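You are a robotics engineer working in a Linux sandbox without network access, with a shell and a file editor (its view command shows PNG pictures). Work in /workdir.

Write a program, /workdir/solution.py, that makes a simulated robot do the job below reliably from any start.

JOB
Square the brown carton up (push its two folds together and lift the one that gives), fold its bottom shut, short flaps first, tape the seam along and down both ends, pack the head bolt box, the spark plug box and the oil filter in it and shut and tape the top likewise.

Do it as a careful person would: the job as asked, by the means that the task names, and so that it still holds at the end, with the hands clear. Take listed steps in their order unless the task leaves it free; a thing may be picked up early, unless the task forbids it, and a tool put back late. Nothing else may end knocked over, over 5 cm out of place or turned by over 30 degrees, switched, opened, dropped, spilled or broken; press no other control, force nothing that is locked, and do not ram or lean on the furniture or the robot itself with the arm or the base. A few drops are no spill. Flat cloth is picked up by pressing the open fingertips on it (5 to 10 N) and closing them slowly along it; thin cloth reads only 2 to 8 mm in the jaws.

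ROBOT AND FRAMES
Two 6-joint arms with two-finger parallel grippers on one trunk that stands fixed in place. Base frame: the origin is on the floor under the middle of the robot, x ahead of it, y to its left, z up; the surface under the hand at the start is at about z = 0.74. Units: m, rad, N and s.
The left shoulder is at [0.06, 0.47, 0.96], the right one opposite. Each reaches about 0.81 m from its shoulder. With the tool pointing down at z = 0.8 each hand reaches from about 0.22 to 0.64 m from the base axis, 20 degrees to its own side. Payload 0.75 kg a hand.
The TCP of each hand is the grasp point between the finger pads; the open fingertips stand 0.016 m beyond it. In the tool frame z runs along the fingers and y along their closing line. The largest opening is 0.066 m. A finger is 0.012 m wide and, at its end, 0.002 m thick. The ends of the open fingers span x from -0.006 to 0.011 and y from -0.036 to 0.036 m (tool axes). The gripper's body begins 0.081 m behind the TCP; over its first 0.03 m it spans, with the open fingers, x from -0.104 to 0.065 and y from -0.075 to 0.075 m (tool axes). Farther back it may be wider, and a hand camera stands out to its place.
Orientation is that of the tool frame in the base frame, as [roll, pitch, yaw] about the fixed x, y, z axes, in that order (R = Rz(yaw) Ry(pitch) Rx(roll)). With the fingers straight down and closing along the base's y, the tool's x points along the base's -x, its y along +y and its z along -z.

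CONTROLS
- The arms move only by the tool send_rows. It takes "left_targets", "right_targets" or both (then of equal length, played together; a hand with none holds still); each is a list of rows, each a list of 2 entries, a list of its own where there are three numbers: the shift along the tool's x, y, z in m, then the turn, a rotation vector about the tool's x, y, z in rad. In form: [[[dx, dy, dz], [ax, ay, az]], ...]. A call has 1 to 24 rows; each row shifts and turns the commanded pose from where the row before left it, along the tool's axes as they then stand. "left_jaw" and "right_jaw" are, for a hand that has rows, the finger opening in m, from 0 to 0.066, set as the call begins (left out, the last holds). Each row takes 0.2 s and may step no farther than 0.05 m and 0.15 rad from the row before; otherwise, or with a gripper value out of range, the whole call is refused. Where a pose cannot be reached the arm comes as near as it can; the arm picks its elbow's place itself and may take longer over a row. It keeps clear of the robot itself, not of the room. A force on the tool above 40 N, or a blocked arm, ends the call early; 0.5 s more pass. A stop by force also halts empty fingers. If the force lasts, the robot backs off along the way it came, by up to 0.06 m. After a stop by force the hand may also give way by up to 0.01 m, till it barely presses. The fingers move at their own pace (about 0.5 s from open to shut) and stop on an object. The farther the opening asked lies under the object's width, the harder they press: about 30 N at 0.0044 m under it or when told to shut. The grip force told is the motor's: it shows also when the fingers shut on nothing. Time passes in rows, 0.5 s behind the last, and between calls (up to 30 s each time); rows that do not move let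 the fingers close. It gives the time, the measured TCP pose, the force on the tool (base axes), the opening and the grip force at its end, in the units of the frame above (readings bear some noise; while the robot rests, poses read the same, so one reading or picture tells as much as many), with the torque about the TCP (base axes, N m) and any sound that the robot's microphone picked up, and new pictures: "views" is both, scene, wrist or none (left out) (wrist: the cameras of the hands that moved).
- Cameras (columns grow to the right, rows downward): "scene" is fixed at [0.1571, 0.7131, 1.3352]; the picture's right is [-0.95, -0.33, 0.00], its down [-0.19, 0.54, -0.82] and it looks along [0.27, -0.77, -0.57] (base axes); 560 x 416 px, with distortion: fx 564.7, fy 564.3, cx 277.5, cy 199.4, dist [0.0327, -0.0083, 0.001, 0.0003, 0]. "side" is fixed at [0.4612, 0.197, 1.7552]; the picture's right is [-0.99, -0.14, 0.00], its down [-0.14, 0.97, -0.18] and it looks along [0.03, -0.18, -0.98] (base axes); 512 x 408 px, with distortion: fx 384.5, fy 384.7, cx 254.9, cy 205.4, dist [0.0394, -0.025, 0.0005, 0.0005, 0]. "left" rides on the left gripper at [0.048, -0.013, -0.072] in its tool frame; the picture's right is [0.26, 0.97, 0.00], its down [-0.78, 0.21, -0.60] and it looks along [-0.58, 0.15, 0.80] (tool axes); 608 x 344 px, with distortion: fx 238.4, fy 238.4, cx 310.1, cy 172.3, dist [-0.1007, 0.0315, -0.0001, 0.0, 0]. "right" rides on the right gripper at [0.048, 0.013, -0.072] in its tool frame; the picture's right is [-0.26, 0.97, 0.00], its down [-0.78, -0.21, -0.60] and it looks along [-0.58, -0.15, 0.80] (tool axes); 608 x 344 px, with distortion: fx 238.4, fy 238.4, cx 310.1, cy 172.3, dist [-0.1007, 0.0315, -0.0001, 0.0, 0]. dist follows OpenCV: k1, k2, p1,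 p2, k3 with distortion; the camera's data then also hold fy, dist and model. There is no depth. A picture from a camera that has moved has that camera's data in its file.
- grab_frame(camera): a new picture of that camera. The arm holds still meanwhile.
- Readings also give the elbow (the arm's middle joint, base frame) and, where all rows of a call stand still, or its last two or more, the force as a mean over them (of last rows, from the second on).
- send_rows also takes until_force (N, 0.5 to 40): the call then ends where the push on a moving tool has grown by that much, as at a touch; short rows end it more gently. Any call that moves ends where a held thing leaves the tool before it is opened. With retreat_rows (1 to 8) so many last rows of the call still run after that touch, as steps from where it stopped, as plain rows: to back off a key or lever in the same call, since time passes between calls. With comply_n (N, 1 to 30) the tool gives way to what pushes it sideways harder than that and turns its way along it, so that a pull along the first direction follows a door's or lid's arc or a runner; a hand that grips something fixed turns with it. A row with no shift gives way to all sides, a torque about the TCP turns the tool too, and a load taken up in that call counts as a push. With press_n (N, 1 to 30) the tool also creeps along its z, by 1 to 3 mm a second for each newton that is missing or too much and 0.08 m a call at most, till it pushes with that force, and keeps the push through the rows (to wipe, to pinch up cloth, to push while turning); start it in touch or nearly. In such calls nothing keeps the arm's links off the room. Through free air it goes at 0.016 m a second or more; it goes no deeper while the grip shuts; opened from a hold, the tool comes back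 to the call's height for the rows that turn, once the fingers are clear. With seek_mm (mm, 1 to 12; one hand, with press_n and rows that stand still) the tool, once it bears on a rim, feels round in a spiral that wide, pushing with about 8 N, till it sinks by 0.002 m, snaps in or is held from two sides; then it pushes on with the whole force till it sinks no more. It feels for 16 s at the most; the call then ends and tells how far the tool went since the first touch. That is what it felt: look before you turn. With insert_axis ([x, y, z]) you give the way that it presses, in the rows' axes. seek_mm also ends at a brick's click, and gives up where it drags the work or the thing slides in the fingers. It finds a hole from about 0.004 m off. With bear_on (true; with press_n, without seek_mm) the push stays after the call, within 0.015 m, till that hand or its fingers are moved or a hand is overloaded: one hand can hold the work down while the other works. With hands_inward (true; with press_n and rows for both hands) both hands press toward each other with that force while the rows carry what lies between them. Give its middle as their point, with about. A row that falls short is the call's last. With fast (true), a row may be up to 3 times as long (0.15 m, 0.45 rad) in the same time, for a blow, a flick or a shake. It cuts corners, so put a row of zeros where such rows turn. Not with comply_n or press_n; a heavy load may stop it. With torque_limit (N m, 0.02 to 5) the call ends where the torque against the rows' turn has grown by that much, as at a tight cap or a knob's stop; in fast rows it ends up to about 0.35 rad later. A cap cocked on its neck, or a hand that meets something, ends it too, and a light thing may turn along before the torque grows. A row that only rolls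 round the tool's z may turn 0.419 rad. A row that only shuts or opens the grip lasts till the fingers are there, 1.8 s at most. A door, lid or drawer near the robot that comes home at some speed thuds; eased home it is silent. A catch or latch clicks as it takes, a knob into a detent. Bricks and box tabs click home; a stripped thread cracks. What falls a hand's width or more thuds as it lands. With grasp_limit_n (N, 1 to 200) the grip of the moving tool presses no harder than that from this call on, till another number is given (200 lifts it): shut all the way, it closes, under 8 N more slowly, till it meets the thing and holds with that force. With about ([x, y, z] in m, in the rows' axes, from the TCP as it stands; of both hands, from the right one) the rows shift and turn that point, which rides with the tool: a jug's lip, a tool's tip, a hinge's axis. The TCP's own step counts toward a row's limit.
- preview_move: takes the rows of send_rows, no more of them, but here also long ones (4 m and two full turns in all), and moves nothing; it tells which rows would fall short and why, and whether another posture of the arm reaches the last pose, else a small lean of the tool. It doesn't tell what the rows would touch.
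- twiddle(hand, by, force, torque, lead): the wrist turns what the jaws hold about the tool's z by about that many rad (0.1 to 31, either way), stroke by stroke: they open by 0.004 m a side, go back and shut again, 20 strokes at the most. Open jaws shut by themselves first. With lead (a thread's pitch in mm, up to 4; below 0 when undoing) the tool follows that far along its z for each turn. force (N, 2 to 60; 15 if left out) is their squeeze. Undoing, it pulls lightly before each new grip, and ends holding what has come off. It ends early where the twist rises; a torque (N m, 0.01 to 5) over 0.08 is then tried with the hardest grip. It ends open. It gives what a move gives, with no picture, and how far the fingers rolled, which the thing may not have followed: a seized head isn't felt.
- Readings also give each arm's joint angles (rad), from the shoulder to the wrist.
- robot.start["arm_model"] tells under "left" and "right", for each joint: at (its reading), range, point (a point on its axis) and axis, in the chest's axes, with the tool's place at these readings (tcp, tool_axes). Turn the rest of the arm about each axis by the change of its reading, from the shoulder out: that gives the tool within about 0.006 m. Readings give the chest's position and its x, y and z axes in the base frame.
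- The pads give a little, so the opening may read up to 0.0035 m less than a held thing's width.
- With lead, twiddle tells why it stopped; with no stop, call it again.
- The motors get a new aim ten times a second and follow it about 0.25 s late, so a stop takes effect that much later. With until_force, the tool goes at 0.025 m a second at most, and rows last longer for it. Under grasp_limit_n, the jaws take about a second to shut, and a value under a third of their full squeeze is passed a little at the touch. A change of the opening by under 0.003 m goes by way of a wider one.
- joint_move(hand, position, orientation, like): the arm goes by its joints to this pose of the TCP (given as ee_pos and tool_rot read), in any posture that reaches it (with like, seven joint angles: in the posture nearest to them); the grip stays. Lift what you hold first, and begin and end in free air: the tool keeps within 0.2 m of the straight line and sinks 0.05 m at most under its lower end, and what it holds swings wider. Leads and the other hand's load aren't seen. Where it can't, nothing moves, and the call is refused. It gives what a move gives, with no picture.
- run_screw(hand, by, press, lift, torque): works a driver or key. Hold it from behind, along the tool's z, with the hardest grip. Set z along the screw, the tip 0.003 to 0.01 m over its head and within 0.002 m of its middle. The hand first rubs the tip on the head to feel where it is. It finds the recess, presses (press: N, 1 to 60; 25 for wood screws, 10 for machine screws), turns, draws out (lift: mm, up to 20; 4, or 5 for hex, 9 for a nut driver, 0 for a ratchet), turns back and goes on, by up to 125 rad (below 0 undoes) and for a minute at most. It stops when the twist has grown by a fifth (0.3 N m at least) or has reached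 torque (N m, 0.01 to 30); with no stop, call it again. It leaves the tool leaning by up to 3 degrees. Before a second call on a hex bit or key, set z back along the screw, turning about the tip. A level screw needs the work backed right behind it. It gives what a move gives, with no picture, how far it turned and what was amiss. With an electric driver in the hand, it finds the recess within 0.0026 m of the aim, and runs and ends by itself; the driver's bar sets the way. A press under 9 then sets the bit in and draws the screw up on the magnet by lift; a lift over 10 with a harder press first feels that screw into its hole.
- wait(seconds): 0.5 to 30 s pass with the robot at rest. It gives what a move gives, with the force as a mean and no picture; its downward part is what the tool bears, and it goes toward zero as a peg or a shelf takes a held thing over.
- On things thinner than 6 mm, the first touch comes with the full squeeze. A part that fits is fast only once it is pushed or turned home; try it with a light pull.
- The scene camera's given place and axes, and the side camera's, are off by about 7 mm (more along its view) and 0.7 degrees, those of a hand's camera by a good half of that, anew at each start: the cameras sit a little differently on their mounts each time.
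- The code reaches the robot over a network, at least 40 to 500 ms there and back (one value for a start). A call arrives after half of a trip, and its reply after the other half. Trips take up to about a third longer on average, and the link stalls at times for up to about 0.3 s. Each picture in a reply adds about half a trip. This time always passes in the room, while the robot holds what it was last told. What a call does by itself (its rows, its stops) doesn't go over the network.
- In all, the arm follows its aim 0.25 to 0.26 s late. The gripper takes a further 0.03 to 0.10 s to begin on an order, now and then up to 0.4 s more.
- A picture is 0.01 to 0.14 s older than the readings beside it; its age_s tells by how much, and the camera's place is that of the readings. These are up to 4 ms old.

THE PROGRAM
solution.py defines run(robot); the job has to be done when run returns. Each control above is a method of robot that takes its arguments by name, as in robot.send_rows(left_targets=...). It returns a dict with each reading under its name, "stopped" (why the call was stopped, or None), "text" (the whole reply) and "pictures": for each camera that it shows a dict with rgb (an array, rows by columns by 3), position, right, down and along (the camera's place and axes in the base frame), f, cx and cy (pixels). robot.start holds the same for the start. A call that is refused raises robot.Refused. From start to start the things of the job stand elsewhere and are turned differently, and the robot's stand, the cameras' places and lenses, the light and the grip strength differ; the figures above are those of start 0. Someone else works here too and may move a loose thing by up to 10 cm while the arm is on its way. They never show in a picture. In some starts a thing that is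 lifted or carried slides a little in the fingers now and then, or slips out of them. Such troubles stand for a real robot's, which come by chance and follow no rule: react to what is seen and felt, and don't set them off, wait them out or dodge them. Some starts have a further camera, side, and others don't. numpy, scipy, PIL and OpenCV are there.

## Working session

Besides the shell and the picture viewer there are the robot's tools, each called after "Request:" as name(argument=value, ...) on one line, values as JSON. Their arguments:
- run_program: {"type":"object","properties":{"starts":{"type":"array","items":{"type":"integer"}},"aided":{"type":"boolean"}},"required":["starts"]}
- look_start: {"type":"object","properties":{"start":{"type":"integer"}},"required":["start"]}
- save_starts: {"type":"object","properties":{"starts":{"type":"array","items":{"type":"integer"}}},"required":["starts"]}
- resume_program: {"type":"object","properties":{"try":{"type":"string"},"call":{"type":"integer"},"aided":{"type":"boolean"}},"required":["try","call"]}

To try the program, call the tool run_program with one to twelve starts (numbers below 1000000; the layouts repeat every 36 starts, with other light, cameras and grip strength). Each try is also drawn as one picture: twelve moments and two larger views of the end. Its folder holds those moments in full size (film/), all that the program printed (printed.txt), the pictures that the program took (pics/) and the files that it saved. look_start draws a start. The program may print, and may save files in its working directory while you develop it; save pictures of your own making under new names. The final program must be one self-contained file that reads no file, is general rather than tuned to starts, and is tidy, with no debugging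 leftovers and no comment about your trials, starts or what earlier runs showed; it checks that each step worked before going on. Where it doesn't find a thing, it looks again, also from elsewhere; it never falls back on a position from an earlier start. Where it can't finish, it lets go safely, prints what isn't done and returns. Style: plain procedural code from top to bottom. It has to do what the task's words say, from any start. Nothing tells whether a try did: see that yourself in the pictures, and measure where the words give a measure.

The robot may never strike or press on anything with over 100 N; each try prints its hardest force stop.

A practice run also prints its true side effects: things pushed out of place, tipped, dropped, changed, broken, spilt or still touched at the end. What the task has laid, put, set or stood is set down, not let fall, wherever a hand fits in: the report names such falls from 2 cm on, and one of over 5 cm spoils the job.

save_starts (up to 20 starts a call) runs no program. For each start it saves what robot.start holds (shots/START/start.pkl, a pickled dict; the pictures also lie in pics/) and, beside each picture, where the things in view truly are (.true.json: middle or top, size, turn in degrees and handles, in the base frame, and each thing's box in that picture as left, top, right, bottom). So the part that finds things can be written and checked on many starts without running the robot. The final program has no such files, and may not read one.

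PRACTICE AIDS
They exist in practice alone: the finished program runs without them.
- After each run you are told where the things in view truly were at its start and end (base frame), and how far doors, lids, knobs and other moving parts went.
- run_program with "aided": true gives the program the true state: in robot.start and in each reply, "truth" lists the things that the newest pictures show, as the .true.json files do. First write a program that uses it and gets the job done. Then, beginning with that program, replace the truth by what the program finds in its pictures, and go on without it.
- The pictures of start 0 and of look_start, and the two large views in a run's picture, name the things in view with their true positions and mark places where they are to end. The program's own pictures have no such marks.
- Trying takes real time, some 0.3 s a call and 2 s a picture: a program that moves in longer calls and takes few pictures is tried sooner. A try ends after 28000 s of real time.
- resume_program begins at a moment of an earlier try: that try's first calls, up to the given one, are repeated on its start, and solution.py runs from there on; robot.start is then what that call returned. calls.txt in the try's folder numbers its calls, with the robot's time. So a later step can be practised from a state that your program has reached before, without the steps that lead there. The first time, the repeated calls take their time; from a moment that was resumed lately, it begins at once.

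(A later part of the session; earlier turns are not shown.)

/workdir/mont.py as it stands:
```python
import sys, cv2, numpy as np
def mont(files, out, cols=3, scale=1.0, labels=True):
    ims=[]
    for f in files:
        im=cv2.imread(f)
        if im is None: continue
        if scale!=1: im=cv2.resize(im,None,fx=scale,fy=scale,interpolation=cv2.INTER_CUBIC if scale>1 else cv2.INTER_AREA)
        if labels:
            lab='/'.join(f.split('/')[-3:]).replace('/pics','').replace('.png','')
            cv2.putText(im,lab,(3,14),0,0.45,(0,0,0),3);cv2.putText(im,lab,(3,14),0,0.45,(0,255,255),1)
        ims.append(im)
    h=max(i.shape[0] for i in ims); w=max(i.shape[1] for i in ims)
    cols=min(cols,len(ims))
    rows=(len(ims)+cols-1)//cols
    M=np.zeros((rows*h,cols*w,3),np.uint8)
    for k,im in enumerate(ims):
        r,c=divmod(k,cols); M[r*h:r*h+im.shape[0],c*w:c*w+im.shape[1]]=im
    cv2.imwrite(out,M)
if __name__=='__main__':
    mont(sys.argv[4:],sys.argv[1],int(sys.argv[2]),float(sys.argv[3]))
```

```bash
cd /workdir && cat dev/base.py && cat mk.py show.sh
```

```text
import numpy as np, cv2, time
from scipy.spatial.transform import Rotation as Rot
from scipy.optimize import least_squares
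from scipy.ndimage import map_coordinates
EX,EY,EZ=np.eye(3)
TABLE=0.74
def A(*v): return np.array(v,float)
rad=np.radians
def rpy(v): return Rot.from_euler('xyz', v).as_matrix()
def rv(v): return Rot.from_rotvec(v).as_matrix()
def logm(R): return Rot.from_matrix(R).as_rotvec()
def unit(v):
    v=np.asarray(v,float); return v/np.linalg.norm(v)
def frame(z, x):
    z=unit(z); x=np.asarray(x,float); x=unit(x-z*(x@z)); return np.column_stack([x,np.cross(z,x),z])
def Rz(a): c,s=np.cos(a),np.sin(a); return np.array([[c,-s,0],[s,c,0],[0,0,1.]])
def Ry(a): c,s=np.cos(a),np.sin(a); return np.array([[c,0,s],[0,1,0],[-s,0,c]])
def Rx(a): c,s=np.cos(a),np.sin(a); return np.array([[1.,0,0],[0,c,-s],[0,s,c]])
def tool(az,el,spin=0): return Rz(rad(az))@Ry(rad(90+el))@Rz(rad(spin))
def tip(p,R): return (np.array(p)-0.016*R[:,2],R)
SHOULDER={'left':A(0.06,0.47,0.9605),'right':A(0.06,-0.47,0.9605)}
UP,FORE,HAND,BEND=0.30594,0.30,0.20,0.1974
LO=A(-3.054,-1.815,0.035,-3.054,-1.8326,-3.054); HI=A(3.054,1.2217,3.1067,3.054,2.199,3.054)
def fk(h,q):
    s=1 if h=='right' else -1
    B=Rz(s*q[0]); e=SHOULDER[h]+B@Ry(q[1]+BEND)[:,2]*UP
    F=B@Ry(q[1]+q[2]); w=e+F[:,2]*FORE
    R=F@Rz(s*q[3])@Ry(q[4])@Rz(s*q[5])
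    return w+R[:,2]*HAND,R,e,w
def ik(h,p,R,near=None):
    s=1 if h=='right' else -1
    d=np.asarray(p)-R[:,2]*HAND-SHOULDER[h]; L=np.linalg.norm(d)
    az=np.arctan2(d[1],d[0]); r=np.hypot(d[0],d[1])
    c=(L*L-UP*UP-FORE*FORE)/(2*UP*FORE)
    if abs(c)>1: return None
    el=np.arccos(c); a=np.arctan2(r,d[2])-np.arctan2(FORE*np.sin(el),UP+FORE*np.cos(el))
    M=(Rz(az)@Ry(a+el)).T@R
    q5=np.arccos(np.clip(M[2,2],-1,1)); q4=np.arctan2(M[1,2],M[0,2]); q6=np.arctan2(M[2,1],-M[2,0])
    q=A(s*az,a-BEND,el+BEND,s*q4,q5,s*q6)
    if near is None: return q
    f=q+A(0,0,0,np.pi,-2*q5,np.pi)
    for v in (q,f): v[[3,5]]-=2*np.pi*np.round((v-near)[[3,5]]/(2*np.pi))
    return min((q,f),key=lambda v:np.abs(v-near).sum())
S={'log':open('log.txt','w') if __name__!='__main__' else None}
S['csv']=S['log'] and open('q.txt','w')
def log(*a):
    print(*a,file=S['log'],flush=True)
OFF={'left':np.zeros(6),'right':np.zeros(6)}
def qread(h,r=None):
    r=r or S['r']; q=A(*r[h+'_joint angles'])[[0,1,3,4,5,6]]
    q2=ik(h,A(*r[h+'_ee_pos']),rpy(r[h+'_tool_rot']),q)
    return q if q2 is None or np.abs(q2-q).max()>0.03 else q2
def pose(h,r=None): return fk(h,qread(h,r)+OFF[h])[:2]
def play(q): return A(0.0035,0.0135+0.012*abs(np.sin(q[1]+BEND)),0.008,0.003,0.004,0.003)
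def reset(h,cmd=None):
    q=qread(h); r=S['r']
    S[h]=dict(cmd=cmd or (A(*r[h+'_ee_pos']),rpy(r[h+'_tool_rot'])),q=q,s=np.zeros(6),aim=pose(h),bias=np.zeros(6))
def init(robot):
    S['robot']=robot; S['r']=robot.start
    for h in ('left','right'): reset(h)
def jump(h,p,R,near=None):
    q=ik(h,p,R,near)-OFF[h]; pc,Rc=fk(h,q)[:2]
    S['r']=S['robot'].joint_move(hand=h,position=pc.tolist(),orientation=Rot.from_matrix(Rc).as_euler('xyz').tolist(),like=np.insert(q,2,0).tolist())
    reset(h,(pc,Rc)); S[h]['s']=np.clip((q-S[h]['q'])/play(q),-1,1)
    log('jump',h,S['r']['clock'],np.round((pose(h)[0]-p)*1000))
def between(a,b,t): return a[0]+(b[0]-a[0])*t,a[1]@rv(logm(a[1].T@b[1])*t)
def path(ways,step=0.035,turn=0.11,jaws={},tag='',**kw):
    robot=S['robot']; P={h:[S[h]['aim']] for h in ways}
    for k in range(len(next(iter(ways.values())))):
        n=1
        for h in ways:
            p,R=ways[h][k]; p0,R0=P[h][-1]
            n=max(n,int(np.ceil(np.linalg.norm(p-p0)/step-1e-6)),int(np.ceil(np.linalg.norm(logm(R0.T@R))/turn-1e-6)))
        for h in ways:
            a=P[h][-1]; P[h]+=[between(a,ways[h][k],(i+1)/n) for i in range(n)]
    rows={h:[] for h in ways}; st={h:dict(S[h]) for h in ways}
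    for i in range(1,len(next(iter(P.values())))):
        new={}; n=1
        for h in ways:
            t=st[h]; q=ik(h,*P[h][i],t['q']+OFF[h])
            if q is None: log('UNREACHABLE',h,np.round(P[h][i][0],3)); raise RuntimeError('reach')
            q=q-OFF[h]; t['s']=np.clip(t['s']+(q-t['q'])/0.001,-1,1); t['q']=q; t['aim']=P[h][i]
            new[h]=fk(h,q+play(q)*t['s']+t['bias'])[:2]; c=t['cmd']
            n=max(n,int(np.linalg.norm(new[h][0]-c[0])/0.0495)+1,int(np.linalg.norm(logm(c[1].T@new[h][1]))/0.149)+1)
        for h in ways:
            c=st[h]['cmd']; R=c[1]; w=logm(R.T@new[h][1])/n
            for k in range(n): rows[h].append([(R.T@(new[h][0]-c[0])/n).tolist(),w.tolist()]); R=R@rv(w)
            st[h]['cmd']=new[h]
    n=len(next(iter(rows.values()))); bad=False
    for i in range(0,n,24):
        a={h+'_targets':rows[h][i:i+24] for h in rows}
        for h in jaws: a[h+'_jaw']=jaws[h]
        k2=dict(kw)
        if i+24<n: k2.pop('views',None)
        r=robot.send_rows(**a,**k2); S['r']=r
        extra=[l for l in r['text'].split('\n') if not l.startswith(('left_','right_','clock','chest','right joints','left joints','stops so'))]
        if extra: log('TEXT',extra)
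        if r['stopped'] or 'out of reach' in r['text']: bad=True; break
    for h in ways:
        S[h]=st[h]; p,R=S[h]['aim']; m=pose(h)
        log(tag,h[0],'t',r['clock'],'at',np.round(m[0],3),'err',np.round((m[0]-p)*1000).astype(int),'rot',np.round(np.degrees(logm(m[1]@R.T)),1),'F',np.round(r[h+'_ft_force']).astype(int),'gap',r[h+'_finger_gap'])
        if not bad: print(h[0],tag or '-',*np.round(np.r_[S[h]['q'],S[h]['s'],ik(h,*S[h]['cmd'],S[h]['q']),qread(h),r[h+'_ft_force']],5),file=S['csv'],flush=True)
        if bad: reset(h)
    return r
def go(goals,**kw): return path({h:[g] for h,g in goals.items()},**kw)
def aim(h,d=0): return (S[h]['aim'][0]+d,S[h]['aim'][1])
def settle(*hands,**kw):
    for h in hands:
        t=S[h]; e=t['q']-qread(h); big=np.abs(e)>0.0015
        t['bias']=t['bias']+np.where(big,e,0); t['s']=np.where(big,np.sign(e),t['s'])
    return go({h:aim(h) for h in hands},**kw)
TR={}
def truth(r=None):
    r=r or S['r']
    for t in r.get('truth') or []: TR[t['name']]=t
    return TR
def snap(cam='side',tag=''):
    r=S['robot'].grab_frame(camera=cam); T={t['name']:t for t in r.get('truth') or []}; TR.update(T)
    c=T.get('brown carton',{})
    log('##',tag,c.get('centre'),c.get('yaw'),c.get('tilt'),' '.join('%s=%d'%(''.join(w[0] for w in n[13:].replace(' flap','').replace('bottom','B').replace('top','T').split()),t['now']) for n,t in sorted(T.items()) if 'now' in t))
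    for n,t in T.items():
        if 'tape' in n and S.get('gunlog'): log('   ',{k:v for k,v in t.items() if k not in ('box','size')})
    return r
def learn(*hands):
    for h in hands: S[h]['bias']=S[h]['bias']+S[h]['q']-qread(h)
def fly(goals,**kw):
    r=go(goals,**kw); learn(*goals); return r
def touch(h,d,force=5,**kw):
    r=go({h:aim(h,d)},step=0.004,until_force=force,tag='touch',**kw)
    return r['stopped']
def lag(h,d): return (S[h]['aim'][0]-pose(h)[0])@d
def feel(dirs,most,step=0.004,limit=0.0035):
    """advance the hands in small steps until each lags; returns hand -> contact position"""
    hit={}; base={h:lag(h,d) for h,d in dirs.items()}
    for k in range(int(most/step+0.5)):
        live={h:d for h,d in dirs.items() if h not in hit}
        if not live: break
        go({h:aim(h,d*step) for h,d in live.items()},tag='feel')
        for h,d in live.items():
            if lag(h,d)-base[h]>limit: hit[h]=pose(h)[0]
    return hit
import pickle,base64
class Counter:
    def __init__(s,r,n): s._r=r; s.n=n
    def __getattr__(s,k):
        v=getattr(s._r,k)
        if k in ('start','Refused'): return v
        def f(*a,**kw):
            s.n+=1; return v(*a,**kw)
        return f
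K={}
def mark(name):
    st=dict(left=S['left'],right=S['right'],OFF=OFF,K=K,TR=TR,n=S['robot'].n,name=name,r={k:v for k,v in S['r'].items() if k not in ('pictures','truth')})
    pickle.dump(st,open(f'mark_{name}.pkl','wb')); log('MARK',name,S['robot'].n)
def begin(robot):
    st=pickle.loads(base64.b64decode(RESUME)) if RESUME else None
    init(Counter(robot,st['n'] if st else 0))
    if not st: return None
    S['left'],S['right'],S['r']=st['left'],st['right'],st['r']; OFF.update(st['OFF']); K.update(st['K']); TR.update(st['TR'])
    return st['name']
def stages(robot,fs):
    at=begin(robot); names=[f.__name__ for f in fs]
    for f in fs[names.index(at)+1 if at else 0:]:
        f(); mark(f.__name__)
def dense(ps,step=0.03,turn=0.1):
    out=[ps[0]]
    for b in ps[1:]:
        a=out[-1]; n=int(max(np.linalg.norm(b[0]-a[0])/step,np.linalg.norm(logm(a[1].T@b[1]))/turn))+1
        out+=[between(a,b,(i+1)/n) for i in range(n)]
    return out
def follow(h,ps,q):
    m=9
    for p,R in dense(ps):
        q=ik(h,p,R,q)
        if q is None: return -9,None
        m=min(m,(q-LO).min(),(HI-q).min(),abs(q[4])-0.15,q[2]-BEND-0.25)
    return m,q
def branch(h,ps):
    q=ik(h,*ps[0])
    if q is None: return -9,None
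    f=q+A(0,0,0,np.pi,-2*q[4],np.pi); f[[3,5]]=(f[[3,5]]+np.pi)%(2*np.pi)-np.pi
    return max(((follow(h,ps,v)[0],v) for v in (q,f)),key=lambda t:t[0])
def ready(h,ps,jaw=None):
    m,q=branch(h,ps); m2,q2=follow(h,[S[h]['aim']]+ps,S[h]['q']+OFF[h]); log('ready',h,round(m,2),round(m2,2),None if q is None else np.degrees(q).round())
    if m2<min(m,0.2)-0.02: jump(h,*ps[0],q)
    fly({h:ps[0]},jaws={} if jaw is None else {h:jaw})
#!/usr/bin/env python3
# mk.py files... [@run:mark]
import sys,base64,pickle,glob
out='';res='RESUME=None\n'
for a in sys.argv[1:]:
    if a.startswith('@'):
        run,m=a[1:].split(':'); d=sorted(glob.glob(f'/workdir/runs/{run}*'))[-1]; b=open(f'{d}/mark_{m}.pkl','rb').read()
        res='RESUME=%r\n'%base64.b64encode(b).decode(); print('resume',d.split('/')[-1],pickle.loads(b)['n'])
    else: out+=open(f'/workdir/dev/{a}.py').read()
open('/workdir/solution.py','w').write(res+out); compile(res+out,'s','exec')
#!/bin/bash
# show.sh cols scale [grep pattern] [skip]
R=${RUN:-$(ls -d /workdir/runs/* | tail -1)}
cut -c1-${W:-170} $R/log.txt | sed 's/(the readings are from.*//' | tail -n ${N:-70}
grep -A12 Traceback $R/printed.txt
python3 /workdir/mont.py /workdir/v/a.png ${1:-4} ${2:-0.7} $(ls $R/pics/*.png | grep -v '/000_' | grep -E "${3:-.}" | tail -n ${4:-16})
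```

```bash
cd /workdir && cat dev/e8.py && echo ------- && cat dev/e6.py && echo ------ && cat dev/e4.py
```

```text
def stood(): pass
def track(steps,**kw): return path({h:[s[h] for s in steps] for h in steps[0]},**kw)
def upright():
    a,b=A(*TR['brown carton left wall']['centre']),A(*TR['brown carton right wall']['centre']); c=(a+b)/2; u=unit((b-a)*A(1,1,0)); w=np.cross(EZ,u)
    return c,u,w,np.degrees(np.arctan2(u[1],u[0]))
def pad(p,R,n,s=0,gap=0):
    """TCP pose that puts fingertip s (0: both, shut) on the surface through p with outward normal n"""
    lift=0.006*abs(n@R[:,0])+0.002*(max(0,-s*n@R[:,1]) if s else abs(n@R[:,1]))
    return p+n*lift-R@A(0,s*gap/2,0.016),R
def flap(hinge,inward,a,r,out=0):
    t=rad(a); n=EZ*np.sin(t)-inward*np.cos(t)
    return hinge+r*(inward*np.sin(t)+EZ*np.cos(t))+(0.002+out)*n,n
def rolled():
    c,u,w,yaw=upright(); G=0.05
    def at(a,sig=-27,out=0,up=0):
        p,n=flap(c-0.112*u+0.012*w+0.047*EZ,u,a,0.06-0.015*a/95+up,out); q,m=flap(c+0.112*u-0.042*w+0.047*EZ,-u,a,0.055-0.018*a/95+up,out)
        return {'left':pad(p,tool(yaw,40),n),'right':pad(q,tool(yaw+180,27,sig),m,1,G)}
    log(at(0)['right'][1].round(2))
    seq=[at(0,out=0.04,up=0.04),at(0,out=0.02)]+[at(a) for a in range(0,96,5)]; roll=[at(95,-s) for s in range(33,106,6)]
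    for h,g in (('left',0),('right',G)): ready(h,[s[h] for s in seq+roll],g)
    fly(seq[1]); snap('side','near'); track(seq[2:],step=0.015); settle('left','right'); snap('side','shorts')
    track(roll[:6],step=0.015); snap('side','half'); track(roll[6:],step=0.015); snap('side','rolled'); snap('scene'); snap('right')
def shut():
    c,u,w,yaw=upright(); RL=tool(yaw,45); RR=tool(yaw+180,45)
    F=lambda a,r=0.055,out=0: (lambda p,n: pad(p,RL,n))(*flap(c-0.06*u-0.077*w+0.0505*EZ,w,a,r,out))
    B=lambda a,r=0.06,out=0: (lambda p,n: pad(p,RR,n))(*flap(c+0.03*u+0.077*w+0.0505*EZ,-w,a,r,out))
    p,R=aim('left'); path({'left':[(p-0.08*R[:,2],R),F(50,out=0.04),F(50,out=0.01)]}); learn('left'); go({'left':F(53)},step=0.005); snap('side','taken')
    p,R=aim('right'); go({'right':(p-0.09*R[:,2],R)},step=0.015); snap('side','out')
    path({'left':[F(a,0.055-0.01*(a-55)/40) for a in range(55,96,5)]},step=0.015); snap('side','front')
    seq=[B(0,0.12,0.03),B(0,0.06,0.025)]+[B(a,0.06-0.012*a/95) for a in range(0,96,5)]
    fly({'right':aim('right',0.07*EZ)}); ready('right',seq,0); fly({'right':seq[1]}); path({'right':seq[2:]},step=0.015); snap('side','both'); snap('scene')
    S['robot'].wait(seconds=20)
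    go({'left':aim('left',0.08*EZ),'right':aim('right',0.08*EZ)},step=0.015); snap('side','free')
def run(robot): stages(robot,[stood,rolled,shut])
-------
def opened(): pass
def finger(p,R,s): return (np.array(p)-0.016*R[:,2]-s*0.033*R[:,1],R)
def tipof(ps,s): return ps[0]+0.016*ps[1][:,2]+s*0.033*ps[1][:,1]
def here():
    c=TR['brown carton']; yaw=K['yaw']=c['yaw']; K['o']=A(*c['centre'][:2],TABLE); return carton()
def carton():
    o,yaw=K['o'],K['yaw']; u=Rz(rad(yaw))[:,0]; v=Rz(rad(yaw))[:,1]
    return u,v,(lambda a,b,z: o+a*u+b*v+z*EZ)
def overbent():
    u,v,P=here(); p,R=aim('right')
    circ=lambda a: 0.15*(u*np.cos(rad(a))+EZ*np.sin(rad(a)))
    path({'right':[(p-circ(90)+circ(a)+0.004*u,R) for a in range(80,25,-10)]},step=0.03); snap('side','back')
    RR=tool(K['yaw']+180,70,90); C=lambda a: P(0.11,0,0.004)+circ(a)
    fly({'right':aim('right',0.04*u+0.06*EZ)})
    fly({'right':finger(C(30)+0.03*u+0.04*EZ,RR,-1)},jaws={'right':0.066})
    fly({'right':finger(C(30)+0.02*u-0.012*EZ,RR,-1)}); snap('side','regrip'); u,v,P=here()
    path({'right':[finger(C(a)-0.012*EZ,RR,-1) for a in range(30,86,5)]},step=0.015); snap('side',85)
    R=tool(K['yaw']+180,78,90); p=C(85)+0.002*u; p[2]=TABLE+0.155-0.066*np.cos(rad(78))
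    go({'right':finger(p,R,-1)},step=0.005,turn=0.04); feel({'right':-EZ},0.024,step=0.003,limit=0.003); snap('side','pressed')
    go({'left':aim('left',-0.03*u)},step=0.02)
    go({'left':aim('left',-0.12*u-0.04*v+0.15*EZ)})
    q=tipof(aim('right'),1); last=85
    arc=lambda a: finger(q+circ(a)-circ(85),tool(K['yaw']+180,min(88,78+(a-85)/3),90),1)
    for a in (150,):
        path({'right':[arc(b) for b in np.arange(last+5,a+1,5)]},step=0.015); snap('side',a); last=a
    path({'right':[arc(b) for b in np.arange(145,94,-5)]},step=0.015); snap('side',95)
    go({'right':aim('right',0.03*EZ)},step=0.01); snap('scene','released')
    S['robot'].wait(seconds=5); snap('side','5s')
def walls(c,B,half,tau,d):
    u=B[:,0]; d=B@d; out={}
    for (h,s),t in zip((('left',1),('right',-1)),rad(tau)):
        R=frame(s*u*np.cos(t)-d*np.sin(t),-d); out[h]=(c-s*half*u-R@A(-0.006,0,0.016),R)
    return out
def track(steps,**kw): return path({h:[s[h] for s in steps] for h in steps[0]},**kw)
def where(): log({k[13:]:(t['centre'],t.get('pivot')) for k,t in TR.items() if 'wall' in k or k=='brown carton'})
def stood():
    u,v,P=here(); B=np.column_stack([u,v,EZ]); c=P(0.008,0,0.10); d=unit(A(0,-1,1)); t0=(20,35)
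    fly({'right':aim('right',0.10*u+0.08*EZ),'left':aim('left',0.08*EZ)})
    c2=P(0,0,0.17); B2=rv(-u*rad(90))@B
    turn=[walls(c2+(rv(-u*rad(a))@B)@A(0,0,0.021),rv(-u*rad(a))@B,0.108,(20,35-15*a/90),d) for a in range(0,91,10)]
    seq=[walls(c+0.16*EZ,B,0.15,t0,d),walls(c,B,0.135,t0,d)]+turn
    for h in ('left','right'): ready(h,[s[h] for s in seq],0.066)
    fly(seq[1]); snap('side','near')
    go(walls(c,B,0.118,t0,d),step=0.008); go(walls(c,B,0.108,t0,d),step=0.004); snap('side','held')
    track(turn[:1],step=0.02); snap('side','lifted')
    track(turn[1:],step=0.02); snap('scene','turned')
    c3=P(0,0.021,0.1265)
    track([walls(c3,B2,0.108,(20,20),d)],step=0.008); snap('scene','down')
    go(walls(c3,B2,0.14,(20,20),d),step=0.006); snap('side','free'); where()
def run(robot): stages(robot,[opened,overbent,stood])
------
def off24():
    OFF['right']=A(-16.8,12.5,-15.9,30.7,38.3,37.5)/1000; OFF['left']=A(-12.4,-10.6,8.8,10.6,8.9,82.9)/1000
    for h in OFF: reset(h)
def gun(cam='scene',tag=''):
    r=snap(cam,tag); g=TR['red tape gun']; p,R=pose('right'); c=A(*g['centre']); h=A(*g['handles'][0])
    log('   gun',g['centre'],g['yaw'],g['tilt'],g['foot_top_z'],'in tool: c',np.round(R.T@(c-p)*1000),'h',np.round(R.T@(h-p)*1000),'lw',TR['brown carton left wall']['centre'],[n for n in TR if 'carton' not in n and n not in S['names']])
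    return r
def gripped():
    off24(); S['names']=list(truth())
    g=truth()['red tape gun']; Gr=Rz(rad(g['yaw'])); Gp=A(*g['centre'])
    R=tool(g['yaw'],90); p=Gp+Gr@A(-0.10,-0.017,0.010)
    fly({'right':(p+0.12*EZ,R)})
    fly({'right':(p+0.05*EZ,R)})
    fly({'right':(p,R)},step=0.015)
    go({'right':aim('right')},jaws={'right':0}); S['r']=S['robot'].wait(seconds=1); gun('right')
    path({'right':[(p+Gr@A(0.12*(1-np.cos(a)),0,0.26*np.sin(a)),R) for a in rad(np.arange(10,91,10))]},step=0.025); gun('right')
    fly({'right':(aim('right')[0]+A(-0.05,0.05,0.03),tool(0,105))}); gun('right')
    fly({'right':(aim('right')[0],tool(0,90))}); gun('right')
def inhand():
    g=TR['red tape gun']; p,R=pose('right'); h=R.T@(A(*g['handles'][0])-p); c=R.T@(A(*g['centre'])-p)
    d=np.arctan2(-(c-h)[0],(c-h)[2]); X=Ry(-d)@np.column_stack([EZ,EY,-EX]); K['X']=X; K['roller']=h+X@A(0.2355,-0.033,0); log('inhand',np.degrees(d))
def gunpose(c,lean,t=-EY):
    l=rad(lean); x=-EZ*np.cos(l)-t*np.sin(l); y=-t*np.cos(l)+EZ*np.sin(l); R=np.column_stack([x,y,np.cross(x,y)])@K['X'].T
    return c-R@K['roller'],R
def above(): pass
def look(h,cam,target,up):
    """tool pose that puts the hand camera at cam with target a little above the picture's middle"""
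    s=1 if h=='right' else -1
    C=np.column_stack([unit(A(-0.26*s,0.97,0)),unit(A(-0.78,-0.21*s,-0.60)),unit(A(-0.58,-0.15*s,0.80))]); C=Rot.from_matrix(C).as_matrix()
    z=unit(target-cam); x=unit(np.cross(-np.asarray(up,float),z)); R=np.column_stack([x,np.cross(z,x),z])@Rx(-0.33)@C.T
    return cam-R@A(0.048,0.013*s,-0.072),R
def laid():
    S['names']=list(TR); inhand(); t=-EX
    fly({'right':gunpose(A(0.48,-0.2,0.80),15,t),'left':(A(0.36,0.17,0.88),tool(-75,55))}); gun('left'); inhand()
    for y,x0,x1,z in ((-0.2,0.53,0.33,0.748),(-0.02,0.50,0.33,0.745),(-0.03,0.35,0.48,0.745),(-0.36,0.50,0.40,0.738)):
        fly({'right':gunpose(A(x0,y,0.79),15,t)})
        go({'right':gunpose(A(x0,y,z),15,t)},step=0.005); gun('left')
        go({'right':gunpose(A(x1,y,z),15,t)},step=0.01); gun('left')
        go({'right':aim('right',0.05*EZ)},step=0.01); gun('side')
def run(robot): stages(robot,[gripped,above,laid])
```

```bash
cd /workdir && cat dev/e2.py && ls . dev tries 2>/dev/null | head -100
```

```text
def carton():
    o,yaw=K['o'],K['yaw']; u=Rz(rad(yaw))[:,0]; v=Rz(rad(yaw))[:,1]
    return u,v,(lambda a,b,z: o+a*u+b*v+z*EZ)
def opened():
    OFF['right']=A(-16.8,12.5,-15.9,30.7,38.3,37.5)/1000; OFF['left']=A(-12.4,-10.6,8.8,10.6,8.9,82.9)/1000
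    for h in OFF: reset(h)
    T=truth(); c=T['brown carton']; yaw=K['yaw']=c['yaw']; K['o']=A(*c['centre'][:2],TABLE); u,v,P=carton()
    RL=tool(yaw+15,45); RR=tool(yaw+180-10,55)
    fly({'left':tip(P(-0.13,0,0.12),RL),'right':tip(P(0.275,0,0.14),RR)},jaws={'left':0,'right':0})
    fly({'left':tip(P(-0.13,0,0.05),RL),'right':tip(P(0.275,0,0.05),RR)})
    fly({'left':tip(P(-0.13,0,0.02),RL),'right':tip(P(0.275,0,0.02),RR)},step=0.015)
    hit=feel({'left':-EZ,'right':-EZ},0.03)
    go({h:aim(h,(hit[h][2]+0.002-aim(h)[0][2])*EZ) for h in hit})
    go({'left':aim('left',0.017*u),'right':aim('right',-0.010*u)},step=0.004)
    feel({'right':-u},0.03,limit=0.005)
    pl=aim('left')[0]; pr=aim('right')[0]; K['pr']=pr
    W={'left':[],'right':[]}
    for b in rad(np.arange(5,91,5)):
        d=0.15*(1-np.cos(b)); e=0.008*min(1,b/0.3)*np.cos(b)
        W['left'].append((pl+u*(d*0.8+e),RL)); W['right'].append((pr-u*d*0.2+EZ*(0.15*np.sin(b)-0.004-0.008*np.sin(b)),RR))
    for i in range(0,18,6): path({h:W[h][i:i+6] for h in W},step=0.015); snap('scene')
def overbent():
    u,v,P=carton(); p,R=aim('right'); log(p,aim('left')[0])
    go({'left':aim('left',-0.03*u)},step=0.02); snap('side')
    go({'left':aim('left',-0.08*u-0.04*v+0.12*EZ)})
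    for k in range(1,5):
        go({'right':(p-u*0.02*k-EZ*0.013*k,R)},step=0.005); snap('side',k)
    go({'right':(p+u*0.02-EZ*0.02,R)},step=0.01); snap('side','back')
    go({'right':aim('right',0.06*u+0.06*EZ)},step=0.02); snap('scene','released')
    S['robot'].wait(seconds=5); snap('side','5s')
def run(robot): stages(robot,[opened,overbent])
.:
an1.py
an2.py
an3.py
an4.py
cal.pkl
crop.py
dev
lay.py
mk.py
mont.py
off.py
pics
runs
shots
show.sh
solution.py
start0
t1.py
v

dev:
base.py
e1.py
e2.py
e3.py
e4.py
e5.py
e6.py
e7.py
e8.py
kin.py
lib0.py
lib1.py
vis0.py
```

```bash
cd /workdir && sed -i 's/def at(a,sig=-27,out=0,up=0)/def at(a,sig=27,out=0,up=0)/; s/pad(q,tool(yaw+180,27,sig),m,1,G)/pad(q,tool(yaw+180,27,sig),m,-1,G)/; s/roll=\[at(95,-s) for/roll=[at(95,s) for/' dev/e8.py && python3 mk.py base e8 @027:stood
```

```text
resume 027_start24 59
```

Request:
resume_program(try="027_start24", call=59, aided=true)

```text
start 24: the program ran to its end; ended at 137 s after 29 calls; force stops 1, the hardest at 40 N; side effects: none; picture: runs/036_start24/film.png
truly, at the start (base frame, m): brown carton middle [0.418, -0.036, 0.742], turned -90.0 degrees; head bolt box middle [0.532, 0.33, 0.763], turned -78.0 degrees; brown carton inside top [0.373, -0.036, 0.818], turned -90.0 degrees; spark plug box middle [0.454, 0.313, 0.761], turned -78.0 degrees; oil filter middle [0.376, 0.297, 0.775], turned -78.0 degrees; order board middle [0.449, 0.312, 0.749], turned -78.0 degrees; brown carton left bottom flap middle [0.333, -0.001, 0.748], turned to 0.0 degrees (shut 90.0, open 0.0); brown carton front bottom flap middle [0.329, -0.036, 0.742], turned to 0.0 degrees (shut 90.0, open 0.0); brown carton left wall middle [0.418, -0.001, 0.748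], turned to 2.0 degrees (shut 90.0, open 0.0); brown carton back bottom flap middle [0.329, -0.186, 0.751], turned to 0.0 degrees (shut 90.0, open 0.0); brown carton back wall middle [0.418, -0.186, 0.751], turned to 178.0 degrees (shut 90.0, open 0.0); brown carton left top flap middle [0.503, -0.001, 0.748], turned to 0.0 degrees (shut 90.0, open 0.0); brown carton front top flap middle [0.507, -0.036, 0.742], turned to 0.0 degrees (shut 90.0, open 0.0); brown carton back top flap middle [0.507, -0.186, 0.751], turned to 0.0 degrees (shut 90.0, open 0.0); red tape gun middle [0.448, -0.42, 0.769], turned 0.0 degrees
truly, at the end (base frame, m): brown carton middle [0.332, -0.139, 0.866], turned -104.0 degrees; head bolt box middle [0.532, 0.33, 0.763], turned -78.0 degrees; brown carton inside top [0.406, -0.158, 0.911], turned -104.0 degrees; spark plug box middle [0.454, 0.313, 0.761], turned -78.0 degrees; oil filter middle [0.376, 0.297, 0.775], turned -78.0 degrees; brown carton left bottom flap middle [0.426, -0.08, 0.935], turned to 53.9 degrees (shut 90.0, open 0.0); brown carton back bottom flap middle [0.479, -0.179, 0.955], turned to 1.2 degrees (shut 90.0, open 0.0); brown carton front bottom flap middle [0.332, -0.139, 0.955], turned to 1.0 degrees (shut 90.0, open 0.0); brown carton left wall middle [0.434, -0.051, 0.866], turned to 89.2 degrees (shut 90.0, open 0.0); brown carton right bottom flap middle [0.384, -0.242, 0.941], turned to 43.2 degrees (shut 90.0, open 0.0); brown carton back wall middle [0.48, -0.179, 0.866], turned to 90.8 degrees (shut 90.0, open 0.0); brown carton right wall middle [0.378, -0.267, 0.866], turned to 89.2 degrees (shut 90.0, open 0.0); brown carton left top flap middle [0.434, -0.051, 0.781], turned to 0.1 degrees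 (shut 90.0, open 0.0); brown carton back top flap middle [0.483, -0.18, 0.778], turned to -3.7 degrees (shut 90.0, open 0.0); brown carton front top flap middle [0.337, -0.14, 0.777], turned to 8.2 degrees (shut 90.0, open 0.0); brown carton right top flap middle [0.378, -0.267, 0.781], turned to 0.1 degrees (shut 90.0, open 0.0)
truly, parts that move: brown carton left bottom flap turns from 90 (shut) to 0 (open) degrees: 0 at the start, 0 to 91.3 on the way, 53.9 at the end; brown carton front bottom flap turns from 90 (shut) to 0 (open) degrees: 0 at the start, -6.1 to 1.1 on the way, 1 at the end; brown carton left wall turns from 90 (shut) to 0 (open) degrees: 2 at the start, 2 to 92.5 on the way, 89.2 at the end; brown carton back bottom flap turns from 90 (shut) to 0 (open) degrees: 0 at the start, -11.3 to 6 on the way, 1.2 at the end; brown carton back wall turns from 90 (shut) to 0 (open) degrees: 178 at the start, 87.5 to 178 on the way, 90.8 at the end; brown carton left top flap turns from 90 (shut) to 0 (open) degrees: 0 at the start, 0 to 0.1 on the way, 0.1 at the end; brown carton front top flap turns from 90 (shut) to 0 (open) degrees: 0 at the start, -9.2 to 19.2 on the way, 8.2 at the end; brown carton back top flap turns from 90 (shut) to 0 (open) degrees: 0 at the start, -14.8 to 10 on the way, -3.7 at the end
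```

```bash
cd /workdir && N=60 ./show.sh 4 0.7 . 16
```

```text
[[-0.45 -0.89 -0.01]
 [-0.41  0.19  0.89]
 [-0.79  0.4  -0.45]]
ready left 0.43 0.32 [ 39.  26.  73.  47.  54. -70.]
 l t 81.5 at [0.438 0.016 1.025] err [-2  1  2] rot [-0.   0.2 -0.1] F [ 1  0 -5] gap 0.0
ready right 0.77 0.24 [ -5.  -2. 121.  63.  82. -92.]
 r t 83.3 at [ 0.366 -0.322  1.025] err [-1 -1  0] rot [-0.2 -0.2  0.1] F [ 9 -1  0] gap 0.05
 l t 84.6 at [ 0.438 -0.005  0.982] err [-1  0 -2] rot [ 0.1  0.1 -0.1] F [ 3 -2  4] gap 0.0
 r t 84.6 at [ 0.367 -0.302  0.984] err [ 0  0 -1] rot [-0.   0.1 -0.2] F [ 2 -1  4] gap 0.05
## near [0.353, -0.155, 0.866] -90.0 90 bB=0 bT=0 bw=89 fB=0 fT=0 lB=0 lT=0 lw=90 rB=0 rT=0 rw=90
 l t 89.7 at [ 0.46  -0.069  0.965] err [20  7 39] rot [-3.4 -2.3  2.2] F [ 6  8 22] gap 0.0
 r t 89.7 at [ 0.377 -0.241  0.958] err [10 -1 24] rot [ 2.3 -3.9 -1. ] F [ 1 -8 28] gap 0.051
TEXT ['stopped in row 1 (right hand): the force on the tool passed its limit at 40 N 
 l t 90.8 at [ 0.46  -0.068  0.964] err [19  8 38] rot [-3.2 -2.1  2.3] F [-3  4  0] gap 0.0
 r t 90.8 at [ 0.371 -0.238  0.955] err [ 5  1 20] rot [ 2.3 -3.4 -0.1] F [-4 -4  4] gap 0.0537
## shorts [0.373, -0.145, 0.866] -94.0 90 bB=-11 bT=8 bw=98 fB=-5 fT=-7 lB=46 lT=0 lw=81 rB=61 rT=0 rw=81
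 l t 93.8 at [ 0.465 -0.065  0.956] err [24 11 30] rot [-2.3 -2.4  3. ] F [ 8  5 19] gap 0.0
 r t 93.8 at [ 0.376 -0.232  0.952] err [-2  2  9] rot [ 0.8 -1.3  1.2] F [-17  -7  16] gap 0.0532
## half [0.38, -0.149, 0.866] -92.0 90 bB=-3 bT=9 bw=93 fB=0 fT=-5 lB=58 lT=0 lw=86 rB=78 rT=0 rw=86
TEXT ['stopped in row 2 (right hand): the held thing left the tool; the commanded pose is now the measured one']
 l t 94.9 at [ 0.465 -0.065  0.956] err [25 11 30] rot [-2.3 -2.3  3.1] F [-7  8  1] gap 0.0
 r t 94.9 at [ 0.376 -0.232  0.953] err [-19   2   9] rot [  1.5 -38.7  20. ] F [-2 -1  3] gap 0.0513
## rolled [0.381, -0.149, 0.866] -92.0 90 bB=-1 bT=9 bw=92 fB=0 fT=-2 lB=58 lT=0 lw=87 rB=77 rT=0 rw=87
##  [0.381, -0.149, 0.866] -92.0 90 bB=-1 bT=9 bw=92 fB=0 fT=-2 lB=58 lT=0 lw=87 rB=77 rT=0 rw=87
##  [0.381, -0.149, 0.866] -92.0 90 bB=-1 bT=9 bw=92 fB=0 fT=-2 lB=58 lT=0 lw=87 rB=77 rT=0 rw=87
MARK rolled 72
 l t 97.6 at [ 0.413 -0.084  0.977] err [-2 -1  1] rot [-0.4 -0.1 -0.2] F [-13  13   1] gap 0.0
 l t 98.9 at [ 0.42  -0.085  0.966] err [-3 -3  0] rot [ 0.1  0.  -0.3] F [-15  14   1] gap 0.0
## taken [0.382, -0.149, 0.866] -92.0 90 bB=-1 bT=1 bw=92 fB=0 fT=-1 lB=62 lT=0 lw=87 rB=76 rT=0 rw=87
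 r t 101.0 at [ 0.377 -0.311  0.991] err [-1  1 -2] rot [ 0.2 -0.5  0.2] F [-2  1 -6] gap 0.0513
## out [0.382, -0.151, 0.866] -92.0 90 bB=-1 bT=1 bw=92 fB=0 fT=-1 lB=61 lT=0 lw=88 rB=43 rT=0 rw=88
 l t 103.6 at [ 0.429 -0.084  0.937] err [ 1 -1  7] rot [-0.8  0.5  0.9] F [ 6 -3 14] gap 0.0
## front [0.386, -0.149, 0.866] -92.0 90 bB=-1 bT=1 bw=92 fB=0 fT=-1 lB=90 lT=0 lw=87 rB=43 rT=0 rw=87
 r t 104.9 at [ 0.377 -0.316  1.06 ] err [-1 -3 -2] rot [ 0.2 -0.  -0.1] F [-1  1 -7] gap 0.0513
ready right 0.47 0.35 [ 14.  35.  53.  43.  81. -76.]
 r t 107.5 at [ 0.565 -0.196  1.044] err [-2  4 -4] rot [-0.1  0.6 -0.1] F [-16  -5  -5] gap 0.0
 r t 108.8 at [ 0.562 -0.197  0.983] err [ 0  3 -5] rot [-0.3  0.4  0.4] F [7 2 3] gap 0.0
 r t 113.7 at [ 0.504 -0.201  0.98 ] err [19 -4 50] rot [ 3.4 -5.  -3.5] F [ 7 -4 34] gap 0.0
## both [0.345, -0.146, 0.863] -100.0 89 bB=6 bT=-13 bw=87 fB=1 fT=18 lB=91 lT=0 lw=92 rB=43 rT=0 rw=92
##  [0.345, -0.146, 0.863] -100.0 89 bB=6 bT=-13 bw=87 fB=1 fT=18 lB=91 lT=0 lw=92 rB=43 rT=0 rw=92
 l t 136.8 at [ 0.427 -0.082  1.003] err [-2  1 -7] rot [ 1.   0.1 -0. ] F [-15  17  -5] gap 0.0
 r t 136.8 at [ 0.487 -0.199  1.017] err [ 3 -1  7] rot [ 0.3 -1.  -0.7] F [-1 -1 -6] gap 0.0
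## free [0.332, -0.139, 0.866] -104.0 90 bB=1 bT=-3 bw=90 fB=1 fT=8 lB=53 lT=0 lw=89 rB=43 rT=0 rw=89
MARK shut 88
```

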